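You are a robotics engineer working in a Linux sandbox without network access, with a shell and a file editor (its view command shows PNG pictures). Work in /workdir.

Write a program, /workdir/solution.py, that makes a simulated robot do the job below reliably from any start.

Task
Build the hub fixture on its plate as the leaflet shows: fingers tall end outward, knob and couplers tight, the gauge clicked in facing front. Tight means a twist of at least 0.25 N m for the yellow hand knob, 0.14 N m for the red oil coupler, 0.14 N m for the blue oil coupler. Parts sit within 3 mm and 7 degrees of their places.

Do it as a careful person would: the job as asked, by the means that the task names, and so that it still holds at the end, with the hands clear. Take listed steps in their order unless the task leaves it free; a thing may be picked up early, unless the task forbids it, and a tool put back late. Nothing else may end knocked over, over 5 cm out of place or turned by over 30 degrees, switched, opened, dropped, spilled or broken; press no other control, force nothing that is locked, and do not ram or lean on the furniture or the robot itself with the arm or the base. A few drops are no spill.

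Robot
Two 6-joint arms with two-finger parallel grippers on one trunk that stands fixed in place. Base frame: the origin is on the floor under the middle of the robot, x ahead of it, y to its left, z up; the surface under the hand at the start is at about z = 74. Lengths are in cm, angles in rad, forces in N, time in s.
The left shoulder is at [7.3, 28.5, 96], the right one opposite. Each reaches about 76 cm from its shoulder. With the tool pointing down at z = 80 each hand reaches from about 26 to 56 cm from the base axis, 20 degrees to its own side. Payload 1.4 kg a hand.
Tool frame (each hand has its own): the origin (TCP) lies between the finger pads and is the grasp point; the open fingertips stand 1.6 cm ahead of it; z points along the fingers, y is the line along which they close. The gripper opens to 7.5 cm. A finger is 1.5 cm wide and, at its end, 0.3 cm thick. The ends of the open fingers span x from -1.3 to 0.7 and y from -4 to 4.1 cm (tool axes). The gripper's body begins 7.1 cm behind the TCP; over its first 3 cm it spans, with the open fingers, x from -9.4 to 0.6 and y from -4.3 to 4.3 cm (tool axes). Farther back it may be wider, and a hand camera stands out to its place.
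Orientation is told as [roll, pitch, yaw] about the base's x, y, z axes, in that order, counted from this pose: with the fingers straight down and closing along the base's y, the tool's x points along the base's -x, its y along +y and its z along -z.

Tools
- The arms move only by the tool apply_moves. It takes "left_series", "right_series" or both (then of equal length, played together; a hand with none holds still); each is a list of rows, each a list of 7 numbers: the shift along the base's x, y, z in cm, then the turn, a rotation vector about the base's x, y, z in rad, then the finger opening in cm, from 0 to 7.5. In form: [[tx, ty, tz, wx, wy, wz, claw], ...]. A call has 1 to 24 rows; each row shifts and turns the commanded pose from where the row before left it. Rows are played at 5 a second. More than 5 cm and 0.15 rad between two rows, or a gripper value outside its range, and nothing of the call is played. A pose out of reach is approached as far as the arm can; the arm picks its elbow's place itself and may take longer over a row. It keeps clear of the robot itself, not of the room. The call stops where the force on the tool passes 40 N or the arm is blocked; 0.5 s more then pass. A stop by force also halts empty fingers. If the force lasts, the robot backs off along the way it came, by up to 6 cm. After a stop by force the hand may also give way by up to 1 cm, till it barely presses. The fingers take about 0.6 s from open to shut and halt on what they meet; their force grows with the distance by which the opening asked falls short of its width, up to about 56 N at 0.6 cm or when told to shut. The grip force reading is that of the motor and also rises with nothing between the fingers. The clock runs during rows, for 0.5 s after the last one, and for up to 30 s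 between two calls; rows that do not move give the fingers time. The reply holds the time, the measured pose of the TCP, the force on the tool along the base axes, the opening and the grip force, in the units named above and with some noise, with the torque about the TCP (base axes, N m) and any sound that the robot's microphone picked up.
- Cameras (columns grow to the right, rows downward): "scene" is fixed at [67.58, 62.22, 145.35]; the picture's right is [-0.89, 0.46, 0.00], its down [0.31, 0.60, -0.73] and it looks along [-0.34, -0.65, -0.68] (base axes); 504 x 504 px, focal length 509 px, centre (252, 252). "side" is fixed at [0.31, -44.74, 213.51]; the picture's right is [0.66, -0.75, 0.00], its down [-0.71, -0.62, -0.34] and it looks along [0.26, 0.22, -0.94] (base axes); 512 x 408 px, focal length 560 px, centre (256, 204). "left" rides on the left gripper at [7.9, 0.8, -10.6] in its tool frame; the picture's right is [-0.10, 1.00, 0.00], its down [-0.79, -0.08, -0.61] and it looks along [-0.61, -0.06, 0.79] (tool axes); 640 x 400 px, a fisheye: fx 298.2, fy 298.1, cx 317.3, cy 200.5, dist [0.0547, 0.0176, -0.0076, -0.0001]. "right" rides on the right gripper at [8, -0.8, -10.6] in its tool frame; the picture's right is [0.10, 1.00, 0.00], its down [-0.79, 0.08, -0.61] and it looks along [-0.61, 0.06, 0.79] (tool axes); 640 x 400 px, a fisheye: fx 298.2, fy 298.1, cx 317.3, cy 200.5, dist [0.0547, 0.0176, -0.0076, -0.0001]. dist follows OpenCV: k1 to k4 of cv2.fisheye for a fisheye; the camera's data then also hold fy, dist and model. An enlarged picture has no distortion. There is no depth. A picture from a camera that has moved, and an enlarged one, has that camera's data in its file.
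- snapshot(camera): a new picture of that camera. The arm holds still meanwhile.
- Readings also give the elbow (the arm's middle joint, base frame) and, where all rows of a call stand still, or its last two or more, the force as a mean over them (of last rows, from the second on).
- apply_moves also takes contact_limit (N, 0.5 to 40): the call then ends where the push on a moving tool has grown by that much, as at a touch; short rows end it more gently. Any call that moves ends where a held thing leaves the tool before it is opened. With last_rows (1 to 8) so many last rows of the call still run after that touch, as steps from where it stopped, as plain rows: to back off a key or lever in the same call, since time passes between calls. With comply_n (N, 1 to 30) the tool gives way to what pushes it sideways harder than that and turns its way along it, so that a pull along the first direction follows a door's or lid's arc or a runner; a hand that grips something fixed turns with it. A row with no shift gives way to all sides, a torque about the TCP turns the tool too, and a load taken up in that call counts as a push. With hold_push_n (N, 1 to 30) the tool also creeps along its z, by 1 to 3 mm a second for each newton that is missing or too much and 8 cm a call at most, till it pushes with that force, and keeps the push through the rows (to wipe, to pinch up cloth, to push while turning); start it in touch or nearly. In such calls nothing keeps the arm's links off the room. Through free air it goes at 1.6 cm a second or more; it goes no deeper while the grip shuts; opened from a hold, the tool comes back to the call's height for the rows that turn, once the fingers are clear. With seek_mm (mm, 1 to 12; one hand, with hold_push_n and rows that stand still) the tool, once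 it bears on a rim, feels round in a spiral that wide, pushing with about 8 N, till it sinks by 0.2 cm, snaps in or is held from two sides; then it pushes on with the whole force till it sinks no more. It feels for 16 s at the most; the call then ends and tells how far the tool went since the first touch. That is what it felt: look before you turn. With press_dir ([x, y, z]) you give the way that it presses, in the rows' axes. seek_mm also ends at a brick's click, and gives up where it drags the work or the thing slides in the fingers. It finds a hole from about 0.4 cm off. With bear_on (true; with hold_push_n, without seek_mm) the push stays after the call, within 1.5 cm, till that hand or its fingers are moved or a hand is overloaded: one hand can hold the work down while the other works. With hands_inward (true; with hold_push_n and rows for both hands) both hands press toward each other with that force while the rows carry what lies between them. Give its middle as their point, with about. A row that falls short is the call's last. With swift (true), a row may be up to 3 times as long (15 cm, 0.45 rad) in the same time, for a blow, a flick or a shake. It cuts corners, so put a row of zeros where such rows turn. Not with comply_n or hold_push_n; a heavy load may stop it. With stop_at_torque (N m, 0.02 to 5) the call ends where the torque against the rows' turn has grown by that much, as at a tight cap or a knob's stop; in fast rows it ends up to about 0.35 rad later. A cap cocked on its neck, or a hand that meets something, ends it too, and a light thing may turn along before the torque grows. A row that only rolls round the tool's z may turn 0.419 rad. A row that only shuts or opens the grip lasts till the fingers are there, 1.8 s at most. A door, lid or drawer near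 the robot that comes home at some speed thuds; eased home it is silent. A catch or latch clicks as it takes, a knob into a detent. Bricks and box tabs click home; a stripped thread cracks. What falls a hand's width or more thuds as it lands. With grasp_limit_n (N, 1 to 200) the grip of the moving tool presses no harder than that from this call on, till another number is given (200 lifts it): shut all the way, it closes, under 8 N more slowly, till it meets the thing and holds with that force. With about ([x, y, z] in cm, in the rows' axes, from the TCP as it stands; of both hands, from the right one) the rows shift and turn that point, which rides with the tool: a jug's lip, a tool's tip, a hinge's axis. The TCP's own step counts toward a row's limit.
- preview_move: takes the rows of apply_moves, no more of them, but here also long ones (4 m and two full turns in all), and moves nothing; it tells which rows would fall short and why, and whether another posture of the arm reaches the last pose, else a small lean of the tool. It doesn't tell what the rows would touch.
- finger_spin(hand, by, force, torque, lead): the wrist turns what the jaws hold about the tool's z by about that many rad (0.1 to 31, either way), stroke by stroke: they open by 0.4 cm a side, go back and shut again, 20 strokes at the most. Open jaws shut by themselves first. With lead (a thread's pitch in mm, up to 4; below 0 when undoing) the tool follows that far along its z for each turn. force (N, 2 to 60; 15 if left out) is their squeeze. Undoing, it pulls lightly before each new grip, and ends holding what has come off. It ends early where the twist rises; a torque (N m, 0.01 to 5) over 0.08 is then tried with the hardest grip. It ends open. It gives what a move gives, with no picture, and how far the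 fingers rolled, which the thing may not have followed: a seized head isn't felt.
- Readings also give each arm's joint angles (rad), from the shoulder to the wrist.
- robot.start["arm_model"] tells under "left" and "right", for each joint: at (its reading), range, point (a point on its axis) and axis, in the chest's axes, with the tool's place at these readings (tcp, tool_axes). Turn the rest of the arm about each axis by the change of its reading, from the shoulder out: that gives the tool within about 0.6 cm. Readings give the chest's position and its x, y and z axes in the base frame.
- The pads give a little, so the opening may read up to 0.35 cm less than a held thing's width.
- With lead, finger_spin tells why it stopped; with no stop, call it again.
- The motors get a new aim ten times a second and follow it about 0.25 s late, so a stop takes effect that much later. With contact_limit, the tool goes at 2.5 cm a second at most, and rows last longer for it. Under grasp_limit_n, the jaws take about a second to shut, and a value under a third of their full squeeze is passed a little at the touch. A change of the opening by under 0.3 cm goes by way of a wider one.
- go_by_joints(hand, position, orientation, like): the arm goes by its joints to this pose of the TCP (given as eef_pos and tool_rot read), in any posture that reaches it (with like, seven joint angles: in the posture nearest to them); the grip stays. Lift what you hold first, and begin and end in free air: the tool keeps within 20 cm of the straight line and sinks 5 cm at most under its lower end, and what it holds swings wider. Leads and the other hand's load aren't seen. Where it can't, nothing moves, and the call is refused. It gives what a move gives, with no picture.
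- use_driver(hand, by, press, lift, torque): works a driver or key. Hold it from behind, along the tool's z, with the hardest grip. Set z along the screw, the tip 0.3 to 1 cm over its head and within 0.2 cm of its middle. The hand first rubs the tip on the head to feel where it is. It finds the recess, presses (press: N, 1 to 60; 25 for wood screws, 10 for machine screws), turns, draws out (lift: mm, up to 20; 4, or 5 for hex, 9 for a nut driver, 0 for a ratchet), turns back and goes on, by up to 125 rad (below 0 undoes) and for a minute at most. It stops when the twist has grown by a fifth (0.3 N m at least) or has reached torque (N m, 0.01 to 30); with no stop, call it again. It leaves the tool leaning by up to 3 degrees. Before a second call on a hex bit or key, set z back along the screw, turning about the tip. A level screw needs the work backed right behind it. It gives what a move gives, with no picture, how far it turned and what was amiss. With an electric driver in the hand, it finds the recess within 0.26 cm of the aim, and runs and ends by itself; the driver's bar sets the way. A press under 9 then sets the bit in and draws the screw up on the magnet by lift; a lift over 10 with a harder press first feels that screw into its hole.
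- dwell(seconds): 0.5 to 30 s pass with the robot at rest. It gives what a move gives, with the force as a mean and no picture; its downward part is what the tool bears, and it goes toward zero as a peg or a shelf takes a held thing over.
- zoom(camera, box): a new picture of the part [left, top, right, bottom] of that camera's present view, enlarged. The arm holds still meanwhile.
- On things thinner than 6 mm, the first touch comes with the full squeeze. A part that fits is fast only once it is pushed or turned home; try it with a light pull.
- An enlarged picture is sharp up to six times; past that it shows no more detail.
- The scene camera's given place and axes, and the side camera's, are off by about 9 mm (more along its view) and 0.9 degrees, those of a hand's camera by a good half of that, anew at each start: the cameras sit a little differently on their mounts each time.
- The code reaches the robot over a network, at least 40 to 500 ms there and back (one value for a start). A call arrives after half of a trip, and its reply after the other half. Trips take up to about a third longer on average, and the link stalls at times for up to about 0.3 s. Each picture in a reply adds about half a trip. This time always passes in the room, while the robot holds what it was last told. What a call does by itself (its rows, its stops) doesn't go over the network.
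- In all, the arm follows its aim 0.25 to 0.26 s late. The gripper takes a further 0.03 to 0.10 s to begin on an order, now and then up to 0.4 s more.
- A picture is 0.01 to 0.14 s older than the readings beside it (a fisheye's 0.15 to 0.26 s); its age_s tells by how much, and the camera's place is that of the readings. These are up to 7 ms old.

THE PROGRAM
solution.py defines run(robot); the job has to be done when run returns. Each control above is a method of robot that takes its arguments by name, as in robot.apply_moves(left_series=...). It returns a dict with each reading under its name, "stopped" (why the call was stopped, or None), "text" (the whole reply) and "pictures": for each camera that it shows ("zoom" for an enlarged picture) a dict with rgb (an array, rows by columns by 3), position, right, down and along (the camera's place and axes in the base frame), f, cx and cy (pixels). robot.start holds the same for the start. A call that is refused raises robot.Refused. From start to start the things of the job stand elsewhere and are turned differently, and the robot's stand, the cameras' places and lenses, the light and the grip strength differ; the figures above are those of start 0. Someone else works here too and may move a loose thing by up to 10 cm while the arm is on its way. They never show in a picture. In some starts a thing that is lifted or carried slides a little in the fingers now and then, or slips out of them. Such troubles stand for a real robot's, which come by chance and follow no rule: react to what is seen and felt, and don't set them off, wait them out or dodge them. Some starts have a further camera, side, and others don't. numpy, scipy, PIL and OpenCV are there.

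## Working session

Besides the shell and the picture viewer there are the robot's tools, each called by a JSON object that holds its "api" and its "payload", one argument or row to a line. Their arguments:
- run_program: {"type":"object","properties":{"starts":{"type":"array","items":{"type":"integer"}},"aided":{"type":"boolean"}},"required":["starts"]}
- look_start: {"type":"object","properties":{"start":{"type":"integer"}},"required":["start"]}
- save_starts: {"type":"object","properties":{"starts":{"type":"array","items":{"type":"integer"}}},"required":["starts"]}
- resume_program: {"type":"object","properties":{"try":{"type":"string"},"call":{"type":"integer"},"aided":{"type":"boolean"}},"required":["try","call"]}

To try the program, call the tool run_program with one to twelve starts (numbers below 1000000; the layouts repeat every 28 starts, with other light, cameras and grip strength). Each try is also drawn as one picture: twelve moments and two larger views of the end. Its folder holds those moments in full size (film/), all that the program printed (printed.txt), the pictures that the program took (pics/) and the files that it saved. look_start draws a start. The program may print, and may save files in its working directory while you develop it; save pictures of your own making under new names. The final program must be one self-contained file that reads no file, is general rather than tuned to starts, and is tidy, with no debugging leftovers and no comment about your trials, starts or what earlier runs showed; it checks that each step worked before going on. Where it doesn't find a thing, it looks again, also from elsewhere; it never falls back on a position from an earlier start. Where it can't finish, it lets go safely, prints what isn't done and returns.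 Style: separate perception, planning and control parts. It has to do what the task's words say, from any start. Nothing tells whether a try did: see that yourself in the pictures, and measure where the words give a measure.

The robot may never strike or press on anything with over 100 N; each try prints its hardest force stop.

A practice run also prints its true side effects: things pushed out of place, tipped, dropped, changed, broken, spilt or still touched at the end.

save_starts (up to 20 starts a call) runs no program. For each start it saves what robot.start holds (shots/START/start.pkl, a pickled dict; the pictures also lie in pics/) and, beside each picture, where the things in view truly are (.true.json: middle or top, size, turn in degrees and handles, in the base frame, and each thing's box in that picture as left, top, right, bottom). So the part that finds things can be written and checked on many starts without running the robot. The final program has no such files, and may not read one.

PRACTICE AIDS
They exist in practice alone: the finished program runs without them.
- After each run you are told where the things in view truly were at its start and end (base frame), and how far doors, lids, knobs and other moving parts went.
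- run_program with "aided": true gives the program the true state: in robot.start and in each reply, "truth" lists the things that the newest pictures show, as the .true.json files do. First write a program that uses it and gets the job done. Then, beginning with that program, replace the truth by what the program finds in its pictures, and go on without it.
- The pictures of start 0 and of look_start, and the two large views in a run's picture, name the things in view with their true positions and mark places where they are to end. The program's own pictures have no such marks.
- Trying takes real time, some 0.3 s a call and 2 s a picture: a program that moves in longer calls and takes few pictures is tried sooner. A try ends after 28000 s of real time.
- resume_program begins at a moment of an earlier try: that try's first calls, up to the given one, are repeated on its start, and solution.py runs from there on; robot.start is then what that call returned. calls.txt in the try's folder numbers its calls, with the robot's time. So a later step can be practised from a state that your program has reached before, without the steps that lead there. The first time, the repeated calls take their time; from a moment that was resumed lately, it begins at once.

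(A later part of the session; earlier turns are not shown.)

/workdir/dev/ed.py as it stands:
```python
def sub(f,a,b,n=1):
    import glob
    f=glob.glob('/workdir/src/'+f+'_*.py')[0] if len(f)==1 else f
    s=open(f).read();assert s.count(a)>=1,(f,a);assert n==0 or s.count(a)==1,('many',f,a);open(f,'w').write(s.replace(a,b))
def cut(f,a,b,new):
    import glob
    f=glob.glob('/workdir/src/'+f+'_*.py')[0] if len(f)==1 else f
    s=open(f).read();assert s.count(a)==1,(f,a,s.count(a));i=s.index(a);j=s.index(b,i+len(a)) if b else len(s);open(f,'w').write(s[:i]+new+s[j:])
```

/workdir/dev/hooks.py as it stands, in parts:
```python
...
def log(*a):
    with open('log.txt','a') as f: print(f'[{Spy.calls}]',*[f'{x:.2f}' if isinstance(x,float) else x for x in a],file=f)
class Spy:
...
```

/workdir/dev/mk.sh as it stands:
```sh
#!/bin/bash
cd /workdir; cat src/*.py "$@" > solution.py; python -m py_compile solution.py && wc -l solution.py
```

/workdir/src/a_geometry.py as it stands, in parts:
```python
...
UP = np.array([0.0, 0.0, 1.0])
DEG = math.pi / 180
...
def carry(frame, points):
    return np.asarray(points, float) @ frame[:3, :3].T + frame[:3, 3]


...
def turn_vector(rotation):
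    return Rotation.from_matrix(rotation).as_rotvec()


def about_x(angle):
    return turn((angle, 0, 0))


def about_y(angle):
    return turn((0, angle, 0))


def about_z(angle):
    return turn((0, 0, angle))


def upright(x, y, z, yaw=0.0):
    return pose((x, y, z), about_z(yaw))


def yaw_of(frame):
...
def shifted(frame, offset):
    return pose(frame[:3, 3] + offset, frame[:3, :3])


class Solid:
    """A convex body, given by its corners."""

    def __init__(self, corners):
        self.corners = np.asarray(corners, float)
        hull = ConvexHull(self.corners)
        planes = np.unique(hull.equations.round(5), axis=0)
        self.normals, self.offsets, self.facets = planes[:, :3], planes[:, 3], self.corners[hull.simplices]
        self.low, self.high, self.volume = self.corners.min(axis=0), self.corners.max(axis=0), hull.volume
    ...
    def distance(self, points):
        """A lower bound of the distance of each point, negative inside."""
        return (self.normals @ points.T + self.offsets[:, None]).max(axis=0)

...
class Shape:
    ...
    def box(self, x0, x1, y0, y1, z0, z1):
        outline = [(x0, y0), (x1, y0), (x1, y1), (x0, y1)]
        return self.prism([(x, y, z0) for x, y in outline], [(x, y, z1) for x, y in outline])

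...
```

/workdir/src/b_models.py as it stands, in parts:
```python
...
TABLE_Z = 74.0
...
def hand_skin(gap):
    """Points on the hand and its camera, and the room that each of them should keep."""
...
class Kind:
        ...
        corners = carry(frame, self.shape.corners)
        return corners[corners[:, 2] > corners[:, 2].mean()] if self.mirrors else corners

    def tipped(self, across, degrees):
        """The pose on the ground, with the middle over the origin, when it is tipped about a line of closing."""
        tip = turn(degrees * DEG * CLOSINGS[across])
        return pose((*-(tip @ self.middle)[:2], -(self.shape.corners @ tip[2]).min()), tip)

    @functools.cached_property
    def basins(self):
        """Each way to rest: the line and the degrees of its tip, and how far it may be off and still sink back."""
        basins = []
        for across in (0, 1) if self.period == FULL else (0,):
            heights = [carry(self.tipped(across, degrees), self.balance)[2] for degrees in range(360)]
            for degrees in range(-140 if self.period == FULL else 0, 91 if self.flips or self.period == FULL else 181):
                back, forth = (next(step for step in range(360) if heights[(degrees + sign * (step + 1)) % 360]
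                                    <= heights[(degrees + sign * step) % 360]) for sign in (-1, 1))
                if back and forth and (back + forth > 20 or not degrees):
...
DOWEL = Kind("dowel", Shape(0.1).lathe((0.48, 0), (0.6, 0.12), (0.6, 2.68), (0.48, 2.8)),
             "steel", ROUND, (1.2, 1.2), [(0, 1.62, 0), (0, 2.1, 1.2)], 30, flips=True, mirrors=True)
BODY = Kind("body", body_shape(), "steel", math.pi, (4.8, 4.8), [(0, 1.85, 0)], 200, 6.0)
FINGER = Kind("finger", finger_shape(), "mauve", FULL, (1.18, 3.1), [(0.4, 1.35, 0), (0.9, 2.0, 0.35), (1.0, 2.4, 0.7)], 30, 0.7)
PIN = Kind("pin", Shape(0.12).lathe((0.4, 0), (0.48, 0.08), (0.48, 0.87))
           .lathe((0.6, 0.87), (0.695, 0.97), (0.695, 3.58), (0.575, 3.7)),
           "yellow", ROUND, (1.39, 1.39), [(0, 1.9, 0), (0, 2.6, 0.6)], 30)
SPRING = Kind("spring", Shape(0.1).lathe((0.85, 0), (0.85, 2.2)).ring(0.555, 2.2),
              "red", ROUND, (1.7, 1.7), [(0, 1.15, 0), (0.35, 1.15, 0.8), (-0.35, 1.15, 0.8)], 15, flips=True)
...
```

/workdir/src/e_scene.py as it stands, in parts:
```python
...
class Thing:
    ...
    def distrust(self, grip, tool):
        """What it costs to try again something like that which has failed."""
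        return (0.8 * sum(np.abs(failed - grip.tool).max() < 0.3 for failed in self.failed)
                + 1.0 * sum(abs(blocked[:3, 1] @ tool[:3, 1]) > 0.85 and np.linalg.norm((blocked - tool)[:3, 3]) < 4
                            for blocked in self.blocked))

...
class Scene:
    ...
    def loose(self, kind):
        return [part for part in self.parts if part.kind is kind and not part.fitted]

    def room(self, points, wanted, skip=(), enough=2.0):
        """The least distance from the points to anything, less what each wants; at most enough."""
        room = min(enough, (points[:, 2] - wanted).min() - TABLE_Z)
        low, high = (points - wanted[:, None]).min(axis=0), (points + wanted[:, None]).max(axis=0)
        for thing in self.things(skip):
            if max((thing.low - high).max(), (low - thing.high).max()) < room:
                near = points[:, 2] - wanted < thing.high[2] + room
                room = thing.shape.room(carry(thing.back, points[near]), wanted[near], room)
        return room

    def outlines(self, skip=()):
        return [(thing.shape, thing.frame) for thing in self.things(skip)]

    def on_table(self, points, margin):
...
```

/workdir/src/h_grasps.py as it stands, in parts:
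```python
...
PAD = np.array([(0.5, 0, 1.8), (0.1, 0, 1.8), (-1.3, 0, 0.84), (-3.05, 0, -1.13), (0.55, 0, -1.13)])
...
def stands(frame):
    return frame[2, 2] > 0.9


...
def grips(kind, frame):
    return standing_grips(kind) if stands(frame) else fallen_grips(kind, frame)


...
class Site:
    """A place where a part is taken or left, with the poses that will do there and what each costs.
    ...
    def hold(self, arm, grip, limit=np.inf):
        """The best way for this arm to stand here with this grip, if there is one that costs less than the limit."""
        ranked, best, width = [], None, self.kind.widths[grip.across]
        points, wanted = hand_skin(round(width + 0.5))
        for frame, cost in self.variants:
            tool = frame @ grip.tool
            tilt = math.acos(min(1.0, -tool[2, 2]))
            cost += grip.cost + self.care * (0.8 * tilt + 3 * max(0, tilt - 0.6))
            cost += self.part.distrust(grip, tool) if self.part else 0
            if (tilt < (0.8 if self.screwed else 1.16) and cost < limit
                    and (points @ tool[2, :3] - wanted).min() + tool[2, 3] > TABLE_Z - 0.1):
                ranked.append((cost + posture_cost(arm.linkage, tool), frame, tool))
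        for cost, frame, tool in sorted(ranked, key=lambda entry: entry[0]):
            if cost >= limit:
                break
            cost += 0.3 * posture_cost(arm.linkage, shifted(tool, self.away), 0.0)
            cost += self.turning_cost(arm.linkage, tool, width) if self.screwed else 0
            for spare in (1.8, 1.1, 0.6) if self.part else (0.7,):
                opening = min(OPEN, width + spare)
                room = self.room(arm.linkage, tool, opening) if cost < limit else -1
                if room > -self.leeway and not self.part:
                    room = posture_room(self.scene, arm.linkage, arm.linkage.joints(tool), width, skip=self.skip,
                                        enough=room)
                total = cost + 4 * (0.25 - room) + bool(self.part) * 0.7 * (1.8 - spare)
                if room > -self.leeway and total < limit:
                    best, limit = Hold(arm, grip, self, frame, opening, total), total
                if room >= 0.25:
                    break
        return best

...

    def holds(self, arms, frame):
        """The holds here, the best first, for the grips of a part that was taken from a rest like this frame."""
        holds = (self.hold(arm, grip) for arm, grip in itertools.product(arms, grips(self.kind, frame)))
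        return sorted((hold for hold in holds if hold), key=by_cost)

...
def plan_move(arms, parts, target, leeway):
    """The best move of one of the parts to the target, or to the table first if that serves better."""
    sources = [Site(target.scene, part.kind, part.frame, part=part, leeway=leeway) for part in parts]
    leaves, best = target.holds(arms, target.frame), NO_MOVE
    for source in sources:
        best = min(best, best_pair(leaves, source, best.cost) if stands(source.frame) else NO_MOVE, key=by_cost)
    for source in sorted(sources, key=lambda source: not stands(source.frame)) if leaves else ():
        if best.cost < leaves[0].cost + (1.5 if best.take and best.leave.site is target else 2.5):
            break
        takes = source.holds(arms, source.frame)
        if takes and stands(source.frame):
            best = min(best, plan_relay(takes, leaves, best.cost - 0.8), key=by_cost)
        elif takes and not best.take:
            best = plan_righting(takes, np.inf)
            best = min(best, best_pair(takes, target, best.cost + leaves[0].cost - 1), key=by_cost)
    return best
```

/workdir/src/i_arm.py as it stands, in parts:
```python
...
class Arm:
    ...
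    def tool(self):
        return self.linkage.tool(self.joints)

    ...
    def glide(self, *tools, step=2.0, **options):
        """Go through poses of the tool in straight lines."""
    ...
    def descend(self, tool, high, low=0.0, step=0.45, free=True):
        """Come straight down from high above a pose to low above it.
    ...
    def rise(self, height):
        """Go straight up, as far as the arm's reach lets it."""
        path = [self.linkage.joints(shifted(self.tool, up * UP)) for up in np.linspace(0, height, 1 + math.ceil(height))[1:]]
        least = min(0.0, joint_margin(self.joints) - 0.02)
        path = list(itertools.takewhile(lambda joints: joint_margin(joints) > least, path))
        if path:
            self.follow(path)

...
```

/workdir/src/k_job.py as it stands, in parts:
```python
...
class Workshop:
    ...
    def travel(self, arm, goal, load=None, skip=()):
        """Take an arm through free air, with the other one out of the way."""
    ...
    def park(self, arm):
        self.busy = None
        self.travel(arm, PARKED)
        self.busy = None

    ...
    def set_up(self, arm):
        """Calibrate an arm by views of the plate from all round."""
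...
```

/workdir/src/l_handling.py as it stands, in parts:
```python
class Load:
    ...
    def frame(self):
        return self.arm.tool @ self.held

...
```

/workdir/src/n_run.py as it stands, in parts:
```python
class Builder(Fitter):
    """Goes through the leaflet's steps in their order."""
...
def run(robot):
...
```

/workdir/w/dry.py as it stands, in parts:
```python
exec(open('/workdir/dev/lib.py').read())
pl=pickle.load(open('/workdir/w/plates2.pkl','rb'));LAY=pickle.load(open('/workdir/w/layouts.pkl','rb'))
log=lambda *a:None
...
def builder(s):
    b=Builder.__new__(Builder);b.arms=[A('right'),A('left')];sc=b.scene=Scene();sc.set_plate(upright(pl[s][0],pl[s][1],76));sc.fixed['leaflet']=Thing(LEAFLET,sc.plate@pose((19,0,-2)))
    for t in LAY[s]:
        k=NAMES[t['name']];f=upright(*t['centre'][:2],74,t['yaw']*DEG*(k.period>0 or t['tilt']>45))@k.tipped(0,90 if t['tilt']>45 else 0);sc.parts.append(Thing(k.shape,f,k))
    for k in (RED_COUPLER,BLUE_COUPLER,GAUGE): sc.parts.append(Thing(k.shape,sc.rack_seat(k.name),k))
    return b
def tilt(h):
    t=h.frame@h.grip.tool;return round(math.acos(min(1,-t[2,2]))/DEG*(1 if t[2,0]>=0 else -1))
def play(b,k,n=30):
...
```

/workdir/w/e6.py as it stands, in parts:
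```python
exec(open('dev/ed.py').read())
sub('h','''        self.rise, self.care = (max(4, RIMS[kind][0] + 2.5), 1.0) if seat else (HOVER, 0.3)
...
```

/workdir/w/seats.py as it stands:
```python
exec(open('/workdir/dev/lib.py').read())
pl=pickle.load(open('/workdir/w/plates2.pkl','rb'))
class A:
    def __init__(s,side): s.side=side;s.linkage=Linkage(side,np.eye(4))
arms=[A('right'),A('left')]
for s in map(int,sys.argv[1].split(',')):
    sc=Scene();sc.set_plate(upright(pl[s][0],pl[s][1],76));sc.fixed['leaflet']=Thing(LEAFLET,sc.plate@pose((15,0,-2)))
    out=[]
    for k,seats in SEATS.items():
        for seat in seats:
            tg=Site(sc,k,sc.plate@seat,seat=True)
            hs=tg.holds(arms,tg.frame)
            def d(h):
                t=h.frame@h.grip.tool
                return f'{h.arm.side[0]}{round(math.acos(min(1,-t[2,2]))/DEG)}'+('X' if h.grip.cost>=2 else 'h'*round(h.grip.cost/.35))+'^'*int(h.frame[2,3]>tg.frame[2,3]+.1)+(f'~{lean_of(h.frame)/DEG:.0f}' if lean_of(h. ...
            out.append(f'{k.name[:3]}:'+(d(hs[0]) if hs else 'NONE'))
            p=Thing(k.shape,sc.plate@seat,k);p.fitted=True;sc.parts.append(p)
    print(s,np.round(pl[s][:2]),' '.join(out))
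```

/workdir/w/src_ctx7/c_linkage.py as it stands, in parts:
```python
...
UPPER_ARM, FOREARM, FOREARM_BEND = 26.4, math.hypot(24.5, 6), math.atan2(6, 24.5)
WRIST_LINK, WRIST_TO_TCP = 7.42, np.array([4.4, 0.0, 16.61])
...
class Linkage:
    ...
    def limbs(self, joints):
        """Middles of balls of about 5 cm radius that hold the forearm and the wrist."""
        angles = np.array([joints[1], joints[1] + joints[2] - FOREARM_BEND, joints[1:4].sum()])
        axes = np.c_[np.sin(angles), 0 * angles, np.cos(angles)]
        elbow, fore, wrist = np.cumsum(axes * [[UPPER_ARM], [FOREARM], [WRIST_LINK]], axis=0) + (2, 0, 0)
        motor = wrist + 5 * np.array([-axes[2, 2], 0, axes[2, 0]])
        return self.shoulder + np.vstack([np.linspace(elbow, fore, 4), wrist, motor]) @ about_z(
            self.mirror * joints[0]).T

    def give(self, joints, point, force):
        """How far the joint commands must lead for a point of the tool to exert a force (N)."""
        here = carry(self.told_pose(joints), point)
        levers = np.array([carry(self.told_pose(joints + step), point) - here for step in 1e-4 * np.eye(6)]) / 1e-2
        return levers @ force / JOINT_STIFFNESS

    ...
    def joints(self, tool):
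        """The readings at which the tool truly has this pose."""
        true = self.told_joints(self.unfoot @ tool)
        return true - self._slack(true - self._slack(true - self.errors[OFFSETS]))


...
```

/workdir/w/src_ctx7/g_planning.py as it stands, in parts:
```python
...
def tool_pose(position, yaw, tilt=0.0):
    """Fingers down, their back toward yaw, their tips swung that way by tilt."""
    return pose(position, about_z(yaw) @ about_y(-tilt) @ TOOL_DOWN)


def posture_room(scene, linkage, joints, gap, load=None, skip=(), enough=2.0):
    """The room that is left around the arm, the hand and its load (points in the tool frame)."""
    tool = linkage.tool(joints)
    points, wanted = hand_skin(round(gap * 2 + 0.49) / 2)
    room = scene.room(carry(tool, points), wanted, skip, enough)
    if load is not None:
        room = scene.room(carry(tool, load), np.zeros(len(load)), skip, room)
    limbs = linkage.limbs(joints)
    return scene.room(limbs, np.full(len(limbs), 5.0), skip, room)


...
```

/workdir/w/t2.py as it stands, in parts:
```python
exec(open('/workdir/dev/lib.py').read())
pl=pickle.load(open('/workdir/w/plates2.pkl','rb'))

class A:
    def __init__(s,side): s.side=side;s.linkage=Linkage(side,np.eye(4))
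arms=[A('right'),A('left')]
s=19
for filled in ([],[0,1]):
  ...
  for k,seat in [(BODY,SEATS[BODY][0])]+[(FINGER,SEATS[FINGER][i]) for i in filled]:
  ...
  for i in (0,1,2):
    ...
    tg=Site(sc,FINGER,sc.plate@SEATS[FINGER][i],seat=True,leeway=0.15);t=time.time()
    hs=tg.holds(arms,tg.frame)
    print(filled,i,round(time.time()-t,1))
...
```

```bash
cd /workdir/w; cat > t3.py <<'EOF'
__name__='x';exec(open('dry.py').read())
for s,k in ((13,PIN),(21,SPRING),(21,DOWEL)):
    b=builder(s);print(s,pl[s],[p.frame[:3,3] for p in b.scene.loose(k)],[ (p.kind.name,p.frame[:2,3]) for q in b.scene.loose(k) for p in b.scene.parts if p is not q and np.linalg.norm(p.middle-q.middle)<7])
import cProfile,pstats
b=builder(17);play(b,DOWEL);play(b,BODY)
cProfile.run('print(play(b,FINGER))','prof');pstats.Stats('prof').sort_stats('cumtime').print_stats(28)
EOF
python t3.py | cut -c1-220
```

```text
13 [57.221  8.45  -0.408] [array([46.6, 19.5, 74. ]), array([68.5,  2. , 74. ])] []
21 [58.38   8.922  0.   ] [array([68.7,  6.3, 74. ])] []
21 [58.38   8.922  0.   ] [array([44.5, 22.9, 74. ]), array([71.1, -6.7, 74. ])] [('pin', array([46.2, 27.4]))]
['finR0/0(0.1)', 'finR0/0(0.1,7s)', 'finR0/0(0.3,6s)', 'finR0/0(0.3,6s)', 'finR0/0(0.5)', 'finR-8/-8(0.7,6s)', 'finR-8/-8>(1.7,11s)', 'finR-24/-24(1.0,6s)', 'finR0/0>(2.6,26s)', 'finR-24/-24(1.0,6s)']
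Mon Dec 21 22:12:56 2026    prof

         12442173 function calls (12438537 primitive calls) in 86.375 seconds

   Ordered by: cumulative time
   List reduced from 237 to 28 due to restriction <28>

   ncalls  tottime  percall  cumtime  percall filename:lineno(function)
        1    0.000    0.000   86.382   86.382 {built-in method builtins.exec}
        1    0.000    0.000   86.382   86.382 <string>:1(<module>)
        1    0.002    0.002   86.382   86.382 <string>:15(play)
       10    0.003    0.000   86.301    8.630 <string>:2308(plan)
       10    0.002    0.000   86.282    8.628 <string>:1530(plan_move)
     6825    2.824    0.000   85.332    0.013 <string>:1385(hold)
       12    0.002    0.000   81.942    6.829 <string>:1426(holds)
7027/3391    0.079    0.000   81.462    0.024 {built-in method builtins.sorted}
      790    0.011    0.000   81.447    0.103 <string>:1429(<genexpr>)
     3468    0.077    0.000   81.436    0.023 <string>:1428(<genexpr>)
    14420    0.637    0.000   64.861    0.004 <string>:1225(posture_room)
     8603    0.444    0.000   64.739    0.008 <string>:1431(room)
    28840   12.577    0.000   47.030    0.002 <string>:954(room)
  2056051   22.197    0.000   22.197    0.000 {method 'reduce' of 'numpy.ufunc' objects}
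  1523223    1.655    0.000   18.758    0.000 {method 'max' of 'numpy.ndarray' objects}
    57107    6.593    0.000   17.165    0.000 <string>:231(room)
    67508    1.234    0.000   13.836    0.000 <string>:574(joints)
    53088    0.325    0.000   11.473    0.000 <string>:1348(posture_cost)
    14420    2.900    0.000   10.542    0.001 <string>:545(limbs)
    67508    3.851    0.000    8.035    0.000 <string>:531(told_joints)
    74331    5.843    0.000    5.956    0.000 <string>:32(carry)
   151743    0.612    0.000    5.568    0.000 <string>:36(turn)
   117452    0.201    0.000    5.157    0.000 <string>:52(about_z)
   149436    3.299    0.000    4.945    0.000 <string>:560(_slack)
   228742    0.380    0.000    4.606    0.000 {method 'min' of 'numpy.ndarray' objects}
   151743    4.153    0.000    4.153    0.000 {Rodrigues}
```

```bash
cd /workdir; cat > w/e7.py <<'EOF'
exec(open('dev/ed.py').read())
cut('a','def about_x','def upright','''def about_x(angle):
    cos, sin = math.cos(angle), math.sin(angle)
    return np.array([(1, 0, 0), (0, cos, -sin), (0, sin, cos)])


def about_y(angle):
    cos, sin = math.cos(angle), math.sin(angle)
    return np.array([(cos, 0, sin), (0, 1, 0), (-sin, 0, cos)])


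def about_z(angle):
    cos, sin = math.cos(angle), math.sin(angle)
    return np.array([(cos, -sin, 0), (sin, cos, 0), (0, 0, 1)])


''')
cut('a','    def room(self, points','    @functools.cached_property\n    def corners','''    def room(self, columns, wanted, enough):
        """The least distance that is left beyond what each point (a column) wants, or enough if that is less."""
        for solid in self.solids:
            near = outside_box(columns, solid.low, solid.high) < wanted + enough
            if near.any():
                enough = min(enough, (solid.distance(columns[:, near].T) - wanted[near]).min())
        return enough

''')
sub('a','''class Solid:''','''def outside_box(columns, low, high):
    """How far each point, given as a column, lies outside a box."""
    return np.maximum(low[:, None] - columns, columns - high[:, None]).max(axis=0)


class Solid:''')
cut('e','    def room(self','    def outlines','''    def room(self, points, wanted, skip=(), enough=2.0):
        """The least distance from the points to anything, less what each wants; at most enough."""
        columns, things = np.ascontiguousarray(points.T), self.things(skip)
        low, high = (columns - wanted).min(axis=1), (columns + wanted).max(axis=1)
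        room = min(enough, low[2] - TABLE_Z)
        lows, highs = np.array([thing.low for thing in things]), np.array([thing.high for thing in things])
        for thing in itertools.compress(things, np.maximum(lows - high, low - highs).max(axis=1) < room):
            near = outside_box(columns, thing.low, thing.high) < wanted + room
            if near.any():
                room = thing.shape.room(thing.back[:3, :3] @ columns[:, near] + thing.back[:3, 3:], wanted[near], room)
        return room

''')
cut('c','''        angles = np.array([joints[1], joints[1] + joints[2] - FOREARM_BEND, joints[1:4].sum()])''','    def give','''        upper, fore, link = (np.array([math.sin(angle), 0, math.cos(angle)])
                             for angle in (joints[1], joints[1] + joints[2] - FOREARM_BEND, joints[1:4].sum()))
        balls = [UPPER_ARM * upper + share / 3 * FOREARM * fore for share in range(4)]
        balls += [balls[3] + WRIST_LINK * link + back * np.array([-link[2], 0, link[0]]) for back in (0, 5)]
        return self.shoulder + (np.array(balls) + (2, 0, 0)) @ about_z(self.mirror * joints[0]).T

''')
sub('g','''    room = scene.room(carry(tool, points), wanted, skip, enough)
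    if load is not None:
        room = scene.room(carry(tool, load), np.zeros(len(load)), skip, room)
    limbs = linkage.limbs(joints)
    return scene.room(limbs, np.full(len(limbs), 5.0), skip, room)''','''    room = scene.room((tool[:3, :3] @ points.T + tool[:3, 3:]).T, wanted, skip, enough)
    if load is not None:
        room = scene.room(carry(tool, load), np.zeros(len(load)), skip, room)
    limbs = linkage.limbs(joints)
    return scene.room(limbs, np.full(len(limbs), 5.0), skip, room)''')
cut('h','    def holds(self','    def room(self','''    def holds(self, arms):
        """The good holds here, the best first."""
        holds, limit = [], np.inf
        for grip, arm in itertools.product(sorted(grips(self.kind, self.frame), key=by_cost), arms):
            hold = self.hold(arm, grip, limit)
            if hold:
                holds.append(hold)
                limit = min(limit, hold.cost + (3.5 if stands(self.frame) else 6))
        return sorted(holds, key=by_cost)

''')
sub('h','target.holds(arms, target.frame)','target.holds(arms)')
sub('h','source.holds(arms, source.frame)','source.holds(arms)')
sub('h','''            cost += grip.cost + self.care * (0.8 * tilt + 3 * max(0, tilt - 0.6))
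            cost += self.part.distrust(grip, tool) if self.part else 0
            if (tilt < (0.8 if self.screwed else 1.16) and cost < limit
                    and (points @ tool[2, :3] - wanted).min() + tool[2, 3] > TABLE_Z - 0.1):''','''            cost += grip.cost + self.care * (0.8 * tilt + 3 * max(0, tilt - 0.6))
            cost += self.part.distrust(grip, tool) if self.part and cost < limit else 0
            if (tilt < (0.8 if self.screwed else 1.16) and cost < limit
                    and (points @ tool[2, :3] - wanted).min() + tool[2, 3] > TABLE_Z - 0.1):''')
EOF
python w/e7.py; cd w; sed -i 's/tg.holds(arms,tg.frame)/tg.holds(arms)/' seats.py t2.py; sed -i 's/(1 if t\[2,0\]>=0 else -1)/(1 if t[2,0]<=1e-6 else -1)/' dry.py; python t3.py | cut -c1-220 | tail -36 | head -24
```

```text
         3765709 function calls in 20.393 seconds

   Ordered by: cumulative time
   List reduced from 232 to 28 due to restriction <28>

   ncalls  tottime  percall  cumtime  percall filename:lineno(function)
        1    0.000    0.000   20.400   20.400 {built-in method builtins.exec}
        1    0.000    0.000   20.400   20.400 <string>:1(<module>)
        1    0.001    0.001   20.400   20.400 <string>:15(play)
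       10    0.002    0.000   20.316    2.032 <string>:2322(plan)
       10    0.001    0.000   20.304    2.030 <string>:1544(plan_move)
     6105    1.488    0.000   19.740    0.003 <string>:1394(hold)
       12    0.037    0.003   18.687    1.557 <string>:1435(holds)
     3370    0.148    0.000   11.674    0.003 <string>:1445(room)
     8135    1.069    0.000   11.575    0.001 <string>:1234(posture_room)
    16270    2.550    0.000    7.821    0.000 <string>:961(room)
    36938    0.519    0.000    5.042    0.000 <string>:581(joints)
    28803    0.137    0.000    4.324    0.000 <string>:1357(posture_cost)
    63093    2.418    0.000    3.033    0.000 <string>:101(outside_box)
    36938    1.582    0.000    2.419    0.000 <string>:539(told_joints)
    82011    1.554    0.000    2.295    0.000 <string>:567(_slack)
   374057    2.007    0.000    2.007    0.000 {method 'reduce' of 'numpy.ufunc' objects}
    11937    0.402    0.000    1.638    0.000 <string>:239(room)
      247    0.011    0.000    1.399    0.006 <string>:1456(best_pair)
```

{"api": "look_start", "payload": {
  "start": 13
}}

```text
t: 0.0
left_eef_pos: [25.42, 47.07, 100.5]
left_tool_rot: [0.012, -0.005, 0.004]
left_ft_force: [-0.3, -0.2, -0.2]
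left_wrist_torque: [0.02, -0.01, 0.0]
left_finger_gap: 7.5
left_finger_force: 0.1
left_joint angles: [-0.618, 0.073, 0.0, 1.649, 1.408, 1.578, -0.614]
left_elbow: [9.11, 32.1, 122.1]
right_eef_pos: [30.46, -13.94, 100.73]
right_tool_rot: [-0.005, -0.009, 0.005]
right_ft_force: [0.1, 0.4, 0.0]
right_wrist_torque: [0.02, 0.0, -0.04]
right_finger_gap: 7.52
right_finger_force: 0.0
right_joint angles: [0.513, 0.225, 0.0, 1.464, 1.447, 1.58, 0.508]
right_elbow: [13.1, -26.26, 121.58]
chest position: [0.01, 0.01, 96.01]
chest axes: [[1.0, 0.0, 0.0], [0.0, 1.0, 0.0], [0.0, 0.0, 1.0]]
pictures: runs/038_start13/pics/000_scene.png, runs/038_start13/pics/000_right.png, runs/038_start13/pics/000_left.png, runs/038_start13/pics/000_side.png
```

View /workdir/runs/038_start13/pics/000_side.png

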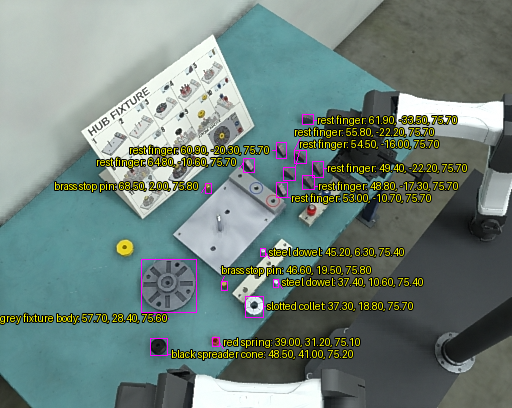

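```bash
cd /workdir/w; cat > t4.py <<'EOF'
__name__='x';exec(open('dry.py').read())
for s in map(int,sys.argv[1].split(',')):
    b=builder(s);out=[]
    for p in b.scene.parts[:-3]:
        d=min(np.linalg.norm((p.middle-a.linkage.shoulder)[:2]) for a in b.arms)
        hs=Site(b.scene,p.kind,p.frame,part=p).holds(b.arms)
        if not hs or hs[0].cost>2.2: out.append(f'{p.kind.name}{np.round(p.frame[:2,3],1)} rel{np.round((p.frame-b.scene.plate)[:2,3],1)} d{d:.0f} '+(f'{hs[0].arm.side[0]}{tilt(hs[0])}/{hs[0].cost:.1f}' if hs else 'NONE'))
    print(s,np.round(pl[s][:2]),' | '.join(out),flush=True)
EOF
(python t4.py 0,1,2,3,4,5,6,7,8,9,10,11,12,13 > d1.txt 2>&1 &); python t4.py 14,15,16,17,18,19,20,21,22,23,24,25,26,27 > d2.txt 2>&1; sleep 15; cat d1.txt d2.txt
```

```text
0 [ 44. -13.] 
1 [ 44. -16.] finger[ 44.3 -34.3] rel[  0.5 -18.2] d39 r35/4.2
2 [47. -6.] 
3 [ 48. -17.] 
4 [53.  3.] finger[ 57.9 -15.1] rel[  4.7 -18.4] d54 r35/3.4
5 [53.  3.] finger[ 48.5 -14. ] rel[ -5.  -16.7] d45 NONE
6 [ 37. -10.] 
7 [46. -2.] spring[29.3 -3.2] rel[-17.   -0.8] d36 NONE
8 [ 53. -11.] 
9 [58. -9.] 
10 [ 48. -16.] 
11 [ 54. -16.] finger[ 64.7 -50.1] rel[ 11.  -34.4] d62 r38/2.9
12 [49. -3.] 
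13 [57.  8.] pin[68.5  2. ] rel[11.3 -6.5] d68 NONE
14 [49. -5.] 
15 [ 54. -16.] 
16 [ 48. -22.] finger[ 40.4 -39.2] rel[ -8.  -17.5] d36 r-12/3.8
17 [ 43. -15.] 
18 [48. -3.] 
19 [58. -2.] 
20 [ 53. -17.] finger[ 51.1 -35.4] rel[ -1.9 -18.5] d45 r30/3.3
21 [58.  9.] dowel[71.1 -6.7] rel[ 12.7 -15.6] d69 NONE | spring[68.7  6.3] rel[10.3 -2.6] d67 NONE
22 [ 43. -21.] 
23 [ 48. -16.] 
24 [51. -5.] 
25 [53. -7.] 
26 [ 54. -21.] 
27 [53. -6.] finger[ 49.3 -23.9] rel[ -3.6 -18.2] d44 r6/2.5
```

```bash
cd /workdir; ls shots | tr '\n' ' '; ls shots/5/pics shots/7/pics; cd w; python - <<'EOF'
import pickle,cv2,numpy as np,glob
L=pickle.load(open('layouts.pkl','rb'))
print([(t['name'][:9],t['centre'],t['yaw']) for t in L[5] if 'finger' in t['name']]);print([(t['name'][:9],t['centre']) for t in L[7]])
ims=[]
for s in (5,7,21):
    f=sorted(glob.glob(f'/workdir/shots/{s}/pics/*.png'))
    for x in f:
        if 'scene' in x or 'side' in x:
            im=cv2.imread(x);im=cv2.resize(im,(640,int(640*im.shape[0]/im.shape[1])),interpolation=cv2.INTER_CUBIC);im=cv2.copyMakeBorder(im,0,max(0,640-im.shape[0]),0,0,0)[:640];cv2.putText(im,str(s),(5,20),0,.7,(0,255,255),2);ims.append(im)
while len(ims)%3: ims.append(ims[0]*0)
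cv2.imwrite('a.png',np.vstack([np.hstack(ims[i:i+3]) for i in range(0,len(ims),3)]))
EOF
```

```text
0 1 10 11 12 13 14 15 16 17 18 19 2 20 21 22 23 24 25 26 27 3 4 5 6 7 8 9 shots/5/pics:
000_left.json
000_left.png
000_left.true.json
000_right.json
000_right.png
000_right.true.json
000_scene.json
000_scene.png
000_scene.true.json
000_side.json
000_side.png
000_side.true.json

shots/7/pics:
000_left.json
000_left.png
000_left.true.json
000_right.json
000_right.png
000_right.true.json
000_scene.json
000_scene.png
000_scene.true.json
000_side.json
000_side.png
000_side.true.json
[('rest fing', [48.5, -14.0, 75.7], 7.0), ('rest fing', [50.4, -23.8, 75.7], -33.0), ('rest fing', [48.8, -29.2, 75.7], 6.0), ('rest fing', [44.1, -20.4, 75.7], 27.0), ('rest fing', [53.3, -18.9, 75.7], 23.0), ('rest fing', [44.1, -25.3, 75.7], 31.0), ('rest fing', [56.2, -26.4, 75.7], 1.0), ('rest fing', [59.5, -23.0, 75.7], -25.0)]
[('steel dow', [59.3, 3.9, 75.4]), ('brass sto', [33.9, 26.6, 75.8]), ('steel dow', [38.9, 15.7, 75.4]), ('brass sto', [30.8, -12.8, 75.8]), ('grey fixt', [55.9, 16.1, 75.6]), ('rest fing', [37.5, -26.3, 75.7]), ('rest fing', [43.4, -23.2, 75.7]), ('rest fing', [38.2, -32.1, 75.7]), ('rest fing', [56.6, -36.0, 75.7]), ('rest fing', [58.3, -20.7, 75.7]), ('rest fing', [60.8, -25.5, 75.7]), ('rest fing', [54.8, -31.4, 75.7]), ('rest fing', [38.8, -37.3, 75.7]), ('red sprin', [29.3, -3.2, 75.1]), ('slotted c', [31.1, 33.5, 75.7]), ('black spr', [41.2, 34.7, 75.2])]
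```

View /workdir/w/a.png

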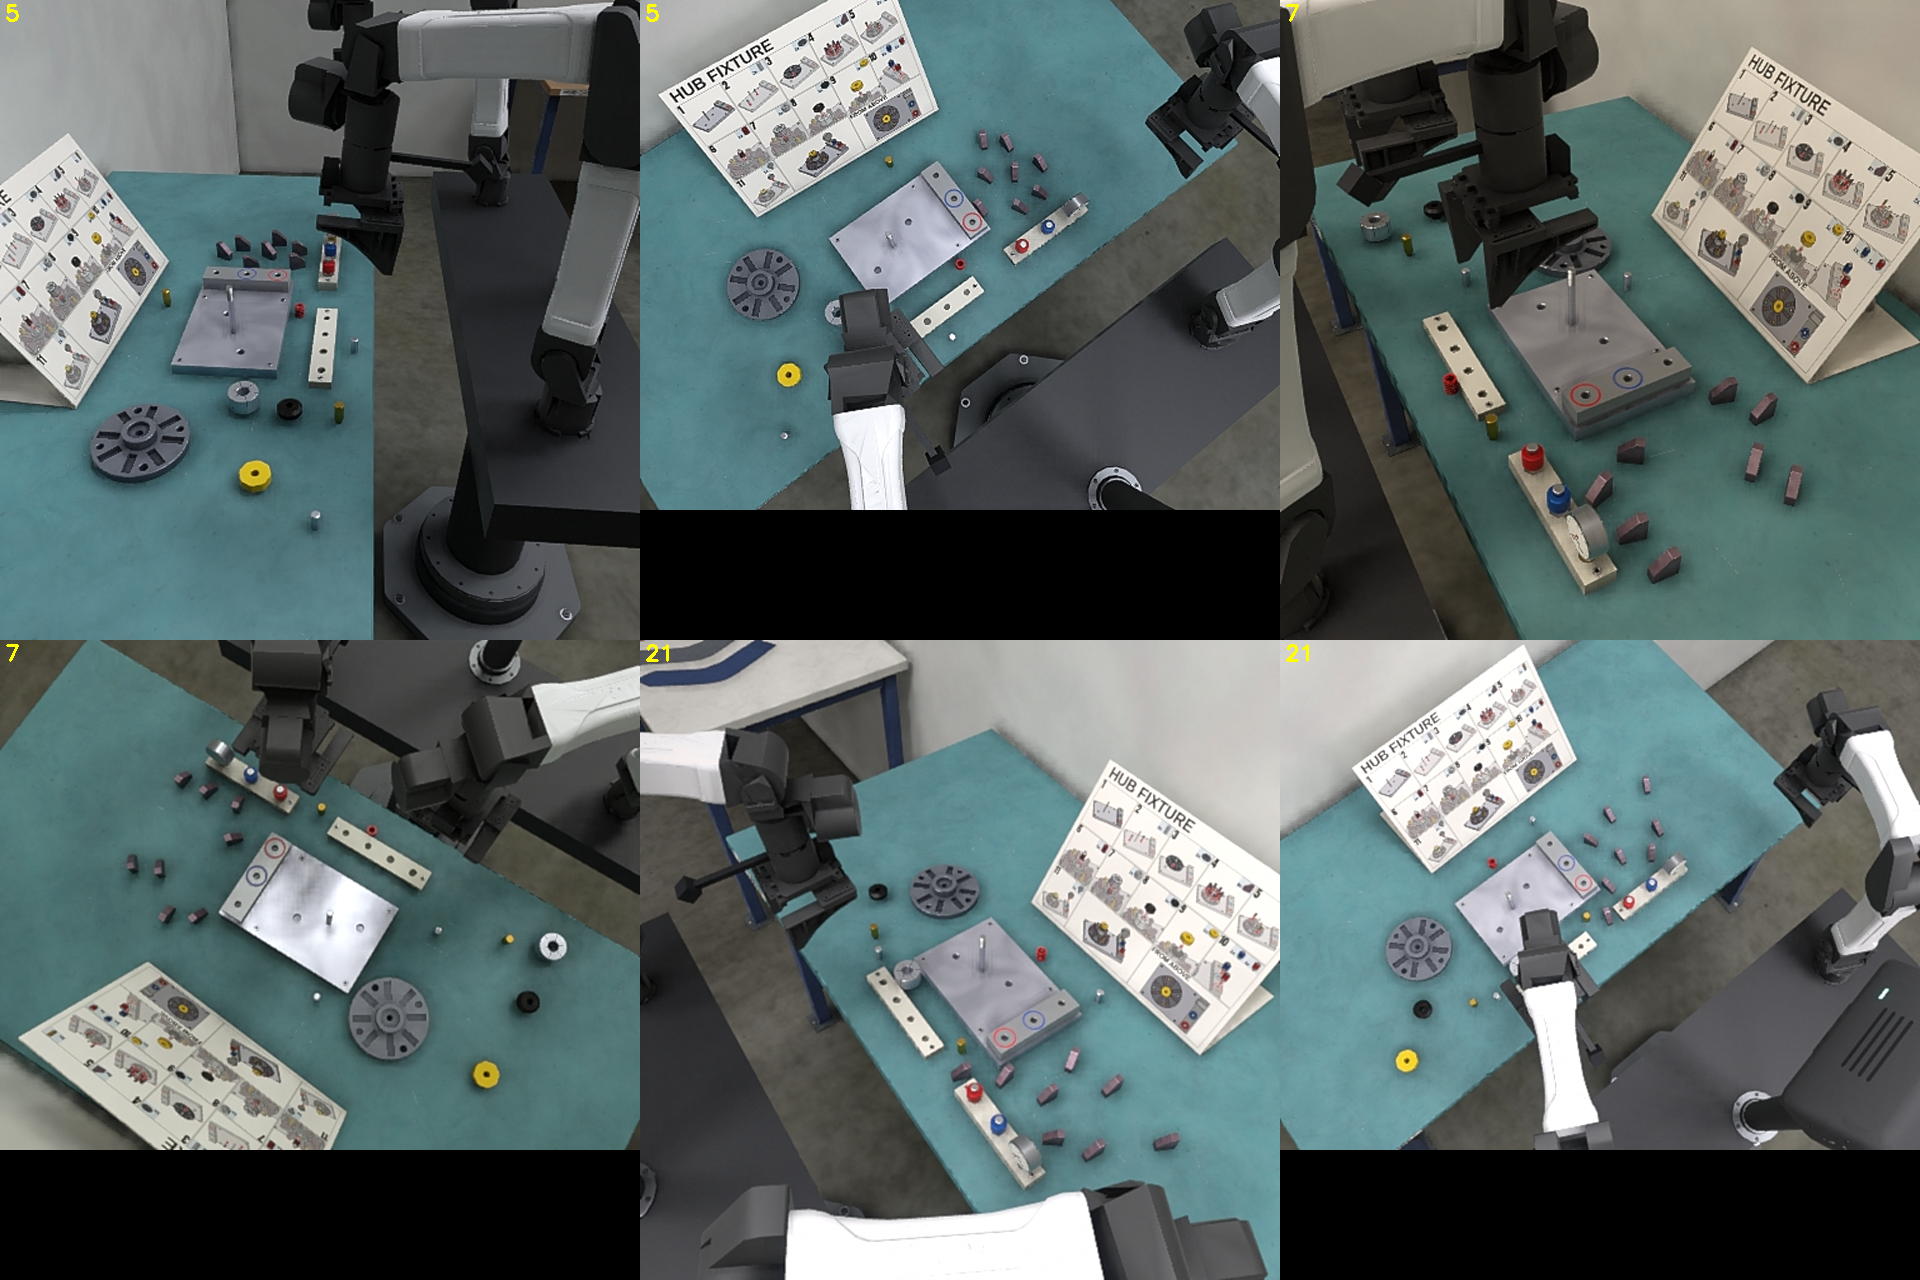

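```bash
cd /workdir; cat > dev/e12.py <<'EOF'
def run(robot):
    Spy.robot, robot = robot, Spy()
    b=Builder(robot);right,left=b.arms
    b.park(right);b.set_up(left)
    arm=left;L=arm.linkage
    arm.grip(1.5)
    for tilt,spot,yaw in ((58,(66,40),8),(70,(67,40),8),(80,(68,40),8),(-48,(42,40),90),(-58,(42,40),90)):
        R=tool_pose((0,0,0),yaw*DEG,tilt*DEG)
        pts,w=hand_skin(1.5);low=carry(R,pts)[:,2].min();tip=carry(R,PAD)[:,2].min()
        tool=shifted(R,(*spot,74-low))
        try:
            b.travel(arm,L.joints(shifted(tool,6*UP)));arm.descend(shifted(tool,1.0*UP),4)
            for h in np.arange(0.5,-4.1,-0.5):
                arm.glide(shifted(tool,h*UP),step=0.25,free=False)
                f=arm.reply['left_ft_force']
                log(tilt,'aim',h,'is',(arm.tool-tool)[:3,3],'tilt',turn_vector(arm.tool[:3,:3]@tool[:3,:3].T)/DEG,'tip over table',carry(arm.tool,PAD)[:,2].min()-74,f,arm.reply['left_wrist_torque'])
                if f[2]>14: break
            p=robot.zoom(camera='scene',box=[150,200,450,500])
            arm.rise(6)
        except Trouble as e: log('!!',e)
EOF
dev/mk.sh dev/hooks.py dev/e12.py; python - <<'EOF'
import pickle
L=pickle.load(open('/workdir/w/layouts.pkl','rb'))
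for s in (0,3,10,26,15,20): print(s,[t['centre'][:2] for t in L[s] if t['centre'][1]>15])
EOF
```

```text
2467 solution.py
0 [[50.1, 30.3]]
3 [[42.2, 21.4], [34.6, 25.1]]
10 [[54.0, 24.9], [61.9, 25.6]]
26 []
15 [[36.8, 15.6]]
20 [[48.1, 15.4], [48.4, 25.6]]
```

```bash
cd /workdir; sed -i 's/((58,(66,40),8),(70,(67,40),8),(80,(68,40),8),(-48,(42,40),90),(-58,(42,40),90))/((58,(65,30),0),(70,(67,30),0),(80,(68,30),0),(-48,(46,24),90),(-58,(46,24),90))/' dev/e12.py; dev/mk.sh dev/hooks.py dev/e12.py
```

```text
2467 solution.py
```

{"api": "run_program", "payload": {
  "starts": [26]
}}

```text
start 26: the program crashed; ended at 3 s after 1 calls; force stops 0; side effects: none; picture: runs/039_start26/film.png
truly, at the start (base frame, cm): steel dowel middle [44.9, -44.8, 75.4], turned -103.0 degrees; brass stop pin middle [39.1, -35.0, 75.8], turned -177.0 degrees; steel dowel middle [32.5, -34.1, 75.4], turned 17.0 degrees; brass stop pin middle [56.3, -43.7, 75.8], turned 20.0 degrees; grey fixture body middle [57.4, -4.4, 75.6], turned 51.0 degrees; rest finger middle [59.3, -39.8, 75.7], turned 35.0 degrees; rest finger middle [44.7, -49.8, 75.7], turned -36.0 degrees; rest finger middle [50.8, -46.3, 75.7], turned 30.0 degrees; rest finger middle [42.6, -57.6, 75.7], turned 13.0 degrees; rest finger middle [64.9, -38.5, 75.7], turned 21.0 degrees; rest finger middle [59.7, -49.8, 75.7], turned 9.0 degrees; rest finger middle [65.6, -45.5, 75.7], turned -8.0 degrees; rest finger middle [48.1, -61.3, 75.7], turned -12.0 degrees; red spring middle [31.8, -26.5, 75.1], turned 160.0 degrees; slotted collet middle [41.1, -18.3, 75.7], turned 119.0 degrees; black spreader cone middle [42.3, -6.2, 75.2], turned 105.0 degrees
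truly, at the end (base frame, cm): steel dowel middle [44.9, -44.8, 75.4], turned -103.0 degrees; brass stop pin middle [39.1, -35.0, 75.8], turned -177.0 degrees; steel dowel middle [32.5, -34.1, 75.4], turned 17.0 degrees; brass stop pin middle [56.3, -43.7, 75.8], turned 20.0 degrees; grey fixture body middle [57.4, -4.4, 75.6], turned 51.0 degrees; rest finger middle [59.3, -39.8, 75.7], turned 35.0 degrees; rest finger middle [44.7, -49.8, 75.7], turned -36.0 degrees; rest finger middle [50.8, -46.3, 75.7], turned 30.0 degrees; rest finger middle [42.6, -57.6, 75.7], turned 13.0 degrees; rest finger middle [64.9, -38.5, 75.7], turned 21.0 degrees; rest finger middle [59.7, -49.8, 75.7], turned 9.0 degrees; rest finger middle [65.6, -45.5, 75.7], turned -8.0 degrees; rest finger middle [48.1, -61.3, 75.7], turned -12.0 degrees; red spring middle [31.8, -26.5, 75.1], turned 160.0 degrees; slotted collet middle [41.1, -18.3, 75.7], turned 119.0 degrees; black spreader cone middle [42.3, -6.2, 75.2], turned 105.0 degrees
Traceback (most recent call last):
  File "solution.py", line 2451, in run
    b.park(right);b.set_up(left)
                  ~~~~~~~~^^^^^^
  File "solution.py", line 1793, in set_up
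    self.first_sight(arm)
    ~~~~~~~~~~~~~~~~^^^^^
  File "solution.py", line 1783, in first_sight
    self.travel(arm, joints)
    ~~~~~~~~~~~^^^^^^^^^^^^^
  File "solution.py", line 1742, in travel
    arm.follow(plan_route(self.scene, arm.linkage, arm.joints, goal, gap, load, skip))
    ~~~~~~~~~~^^^^^^^^^^^^^^^^^^^^^^^^^^^^^^^^^^^^^^^^^^^^^^^^^^^^^^^^^^^^^^^^^^^^^^^^
  File "solution.py", line 1644, in follow
    raise Trouble(f"a pose is out of the {self.side} arm's reach")
<run_path>.Trouble: a pose is out of the left arm's reach
```

```bash
cd /workdir && ls && wc -l src/* && cat dev/e12.py && cat dev/mk.sh
```

```text
__pycache__
dev
pics
runs
shots
solution.py
src
start0
w
   251 src/a_geometry.py
   244 src/b_models.py
   140 src/c_linkage.py
   246 src/d_edges.py
   121 src/e_scene.py
   218 src/f_finding.py
    73 src/g_planning.py
   268 src/h_grasps.py
   157 src/i_arm.py
   158 src/k_job.py
   202 src/l_handling.py
   240 src/m_screwing.py
    88 src/n_run.py
  2406 total
def run(robot):
    Spy.robot, robot = robot, Spy()
    b=Builder(robot);right,left=b.arms
    b.park(right);b.set_up(left)
    arm=left;L=arm.linkage
    arm.grip(1.5)
    for tilt,spot,yaw in ((58,(65,30),0),(70,(67,30),0),(80,(68,30),0),(-48,(46,24),90),(-58,(46,24),90)):
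        R=tool_pose((0,0,0),yaw*DEG,tilt*DEG)
        pts,w=hand_skin(1.5);low=carry(R,pts)[:,2].min();tip=carry(R,PAD)[:,2].min()
        tool=shifted(R,(*spot,74-low))
        try:
            b.travel(arm,L.joints(shifted(tool,6*UP)));arm.descend(shifted(tool,1.0*UP),4)
            for h in np.arange(0.5,-4.1,-0.5):
                arm.glide(shifted(tool,h*UP),step=0.25,free=False)
                f=arm.reply['left_ft_force']
                log(tilt,'aim',h,'is',(arm.tool-tool)[:3,3],'tilt',turn_vector(arm.tool[:3,:3]@tool[:3,:3].T)/DEG,'tip over table',carry(arm.tool,PAD)[:,2].min()-74,f,arm.reply['left_wrist_torque'])
                if f[2]>14: break
            p=robot.zoom(camera='scene',box=[150,200,450,500])
            arm.rise(6)
        except Trouble as e: log('!!',e)
#!/bin/bash
cd /workdir; cat src/*.py "$@" > solution.py; python -m py_compile solution.py && wc -l solution.py
```

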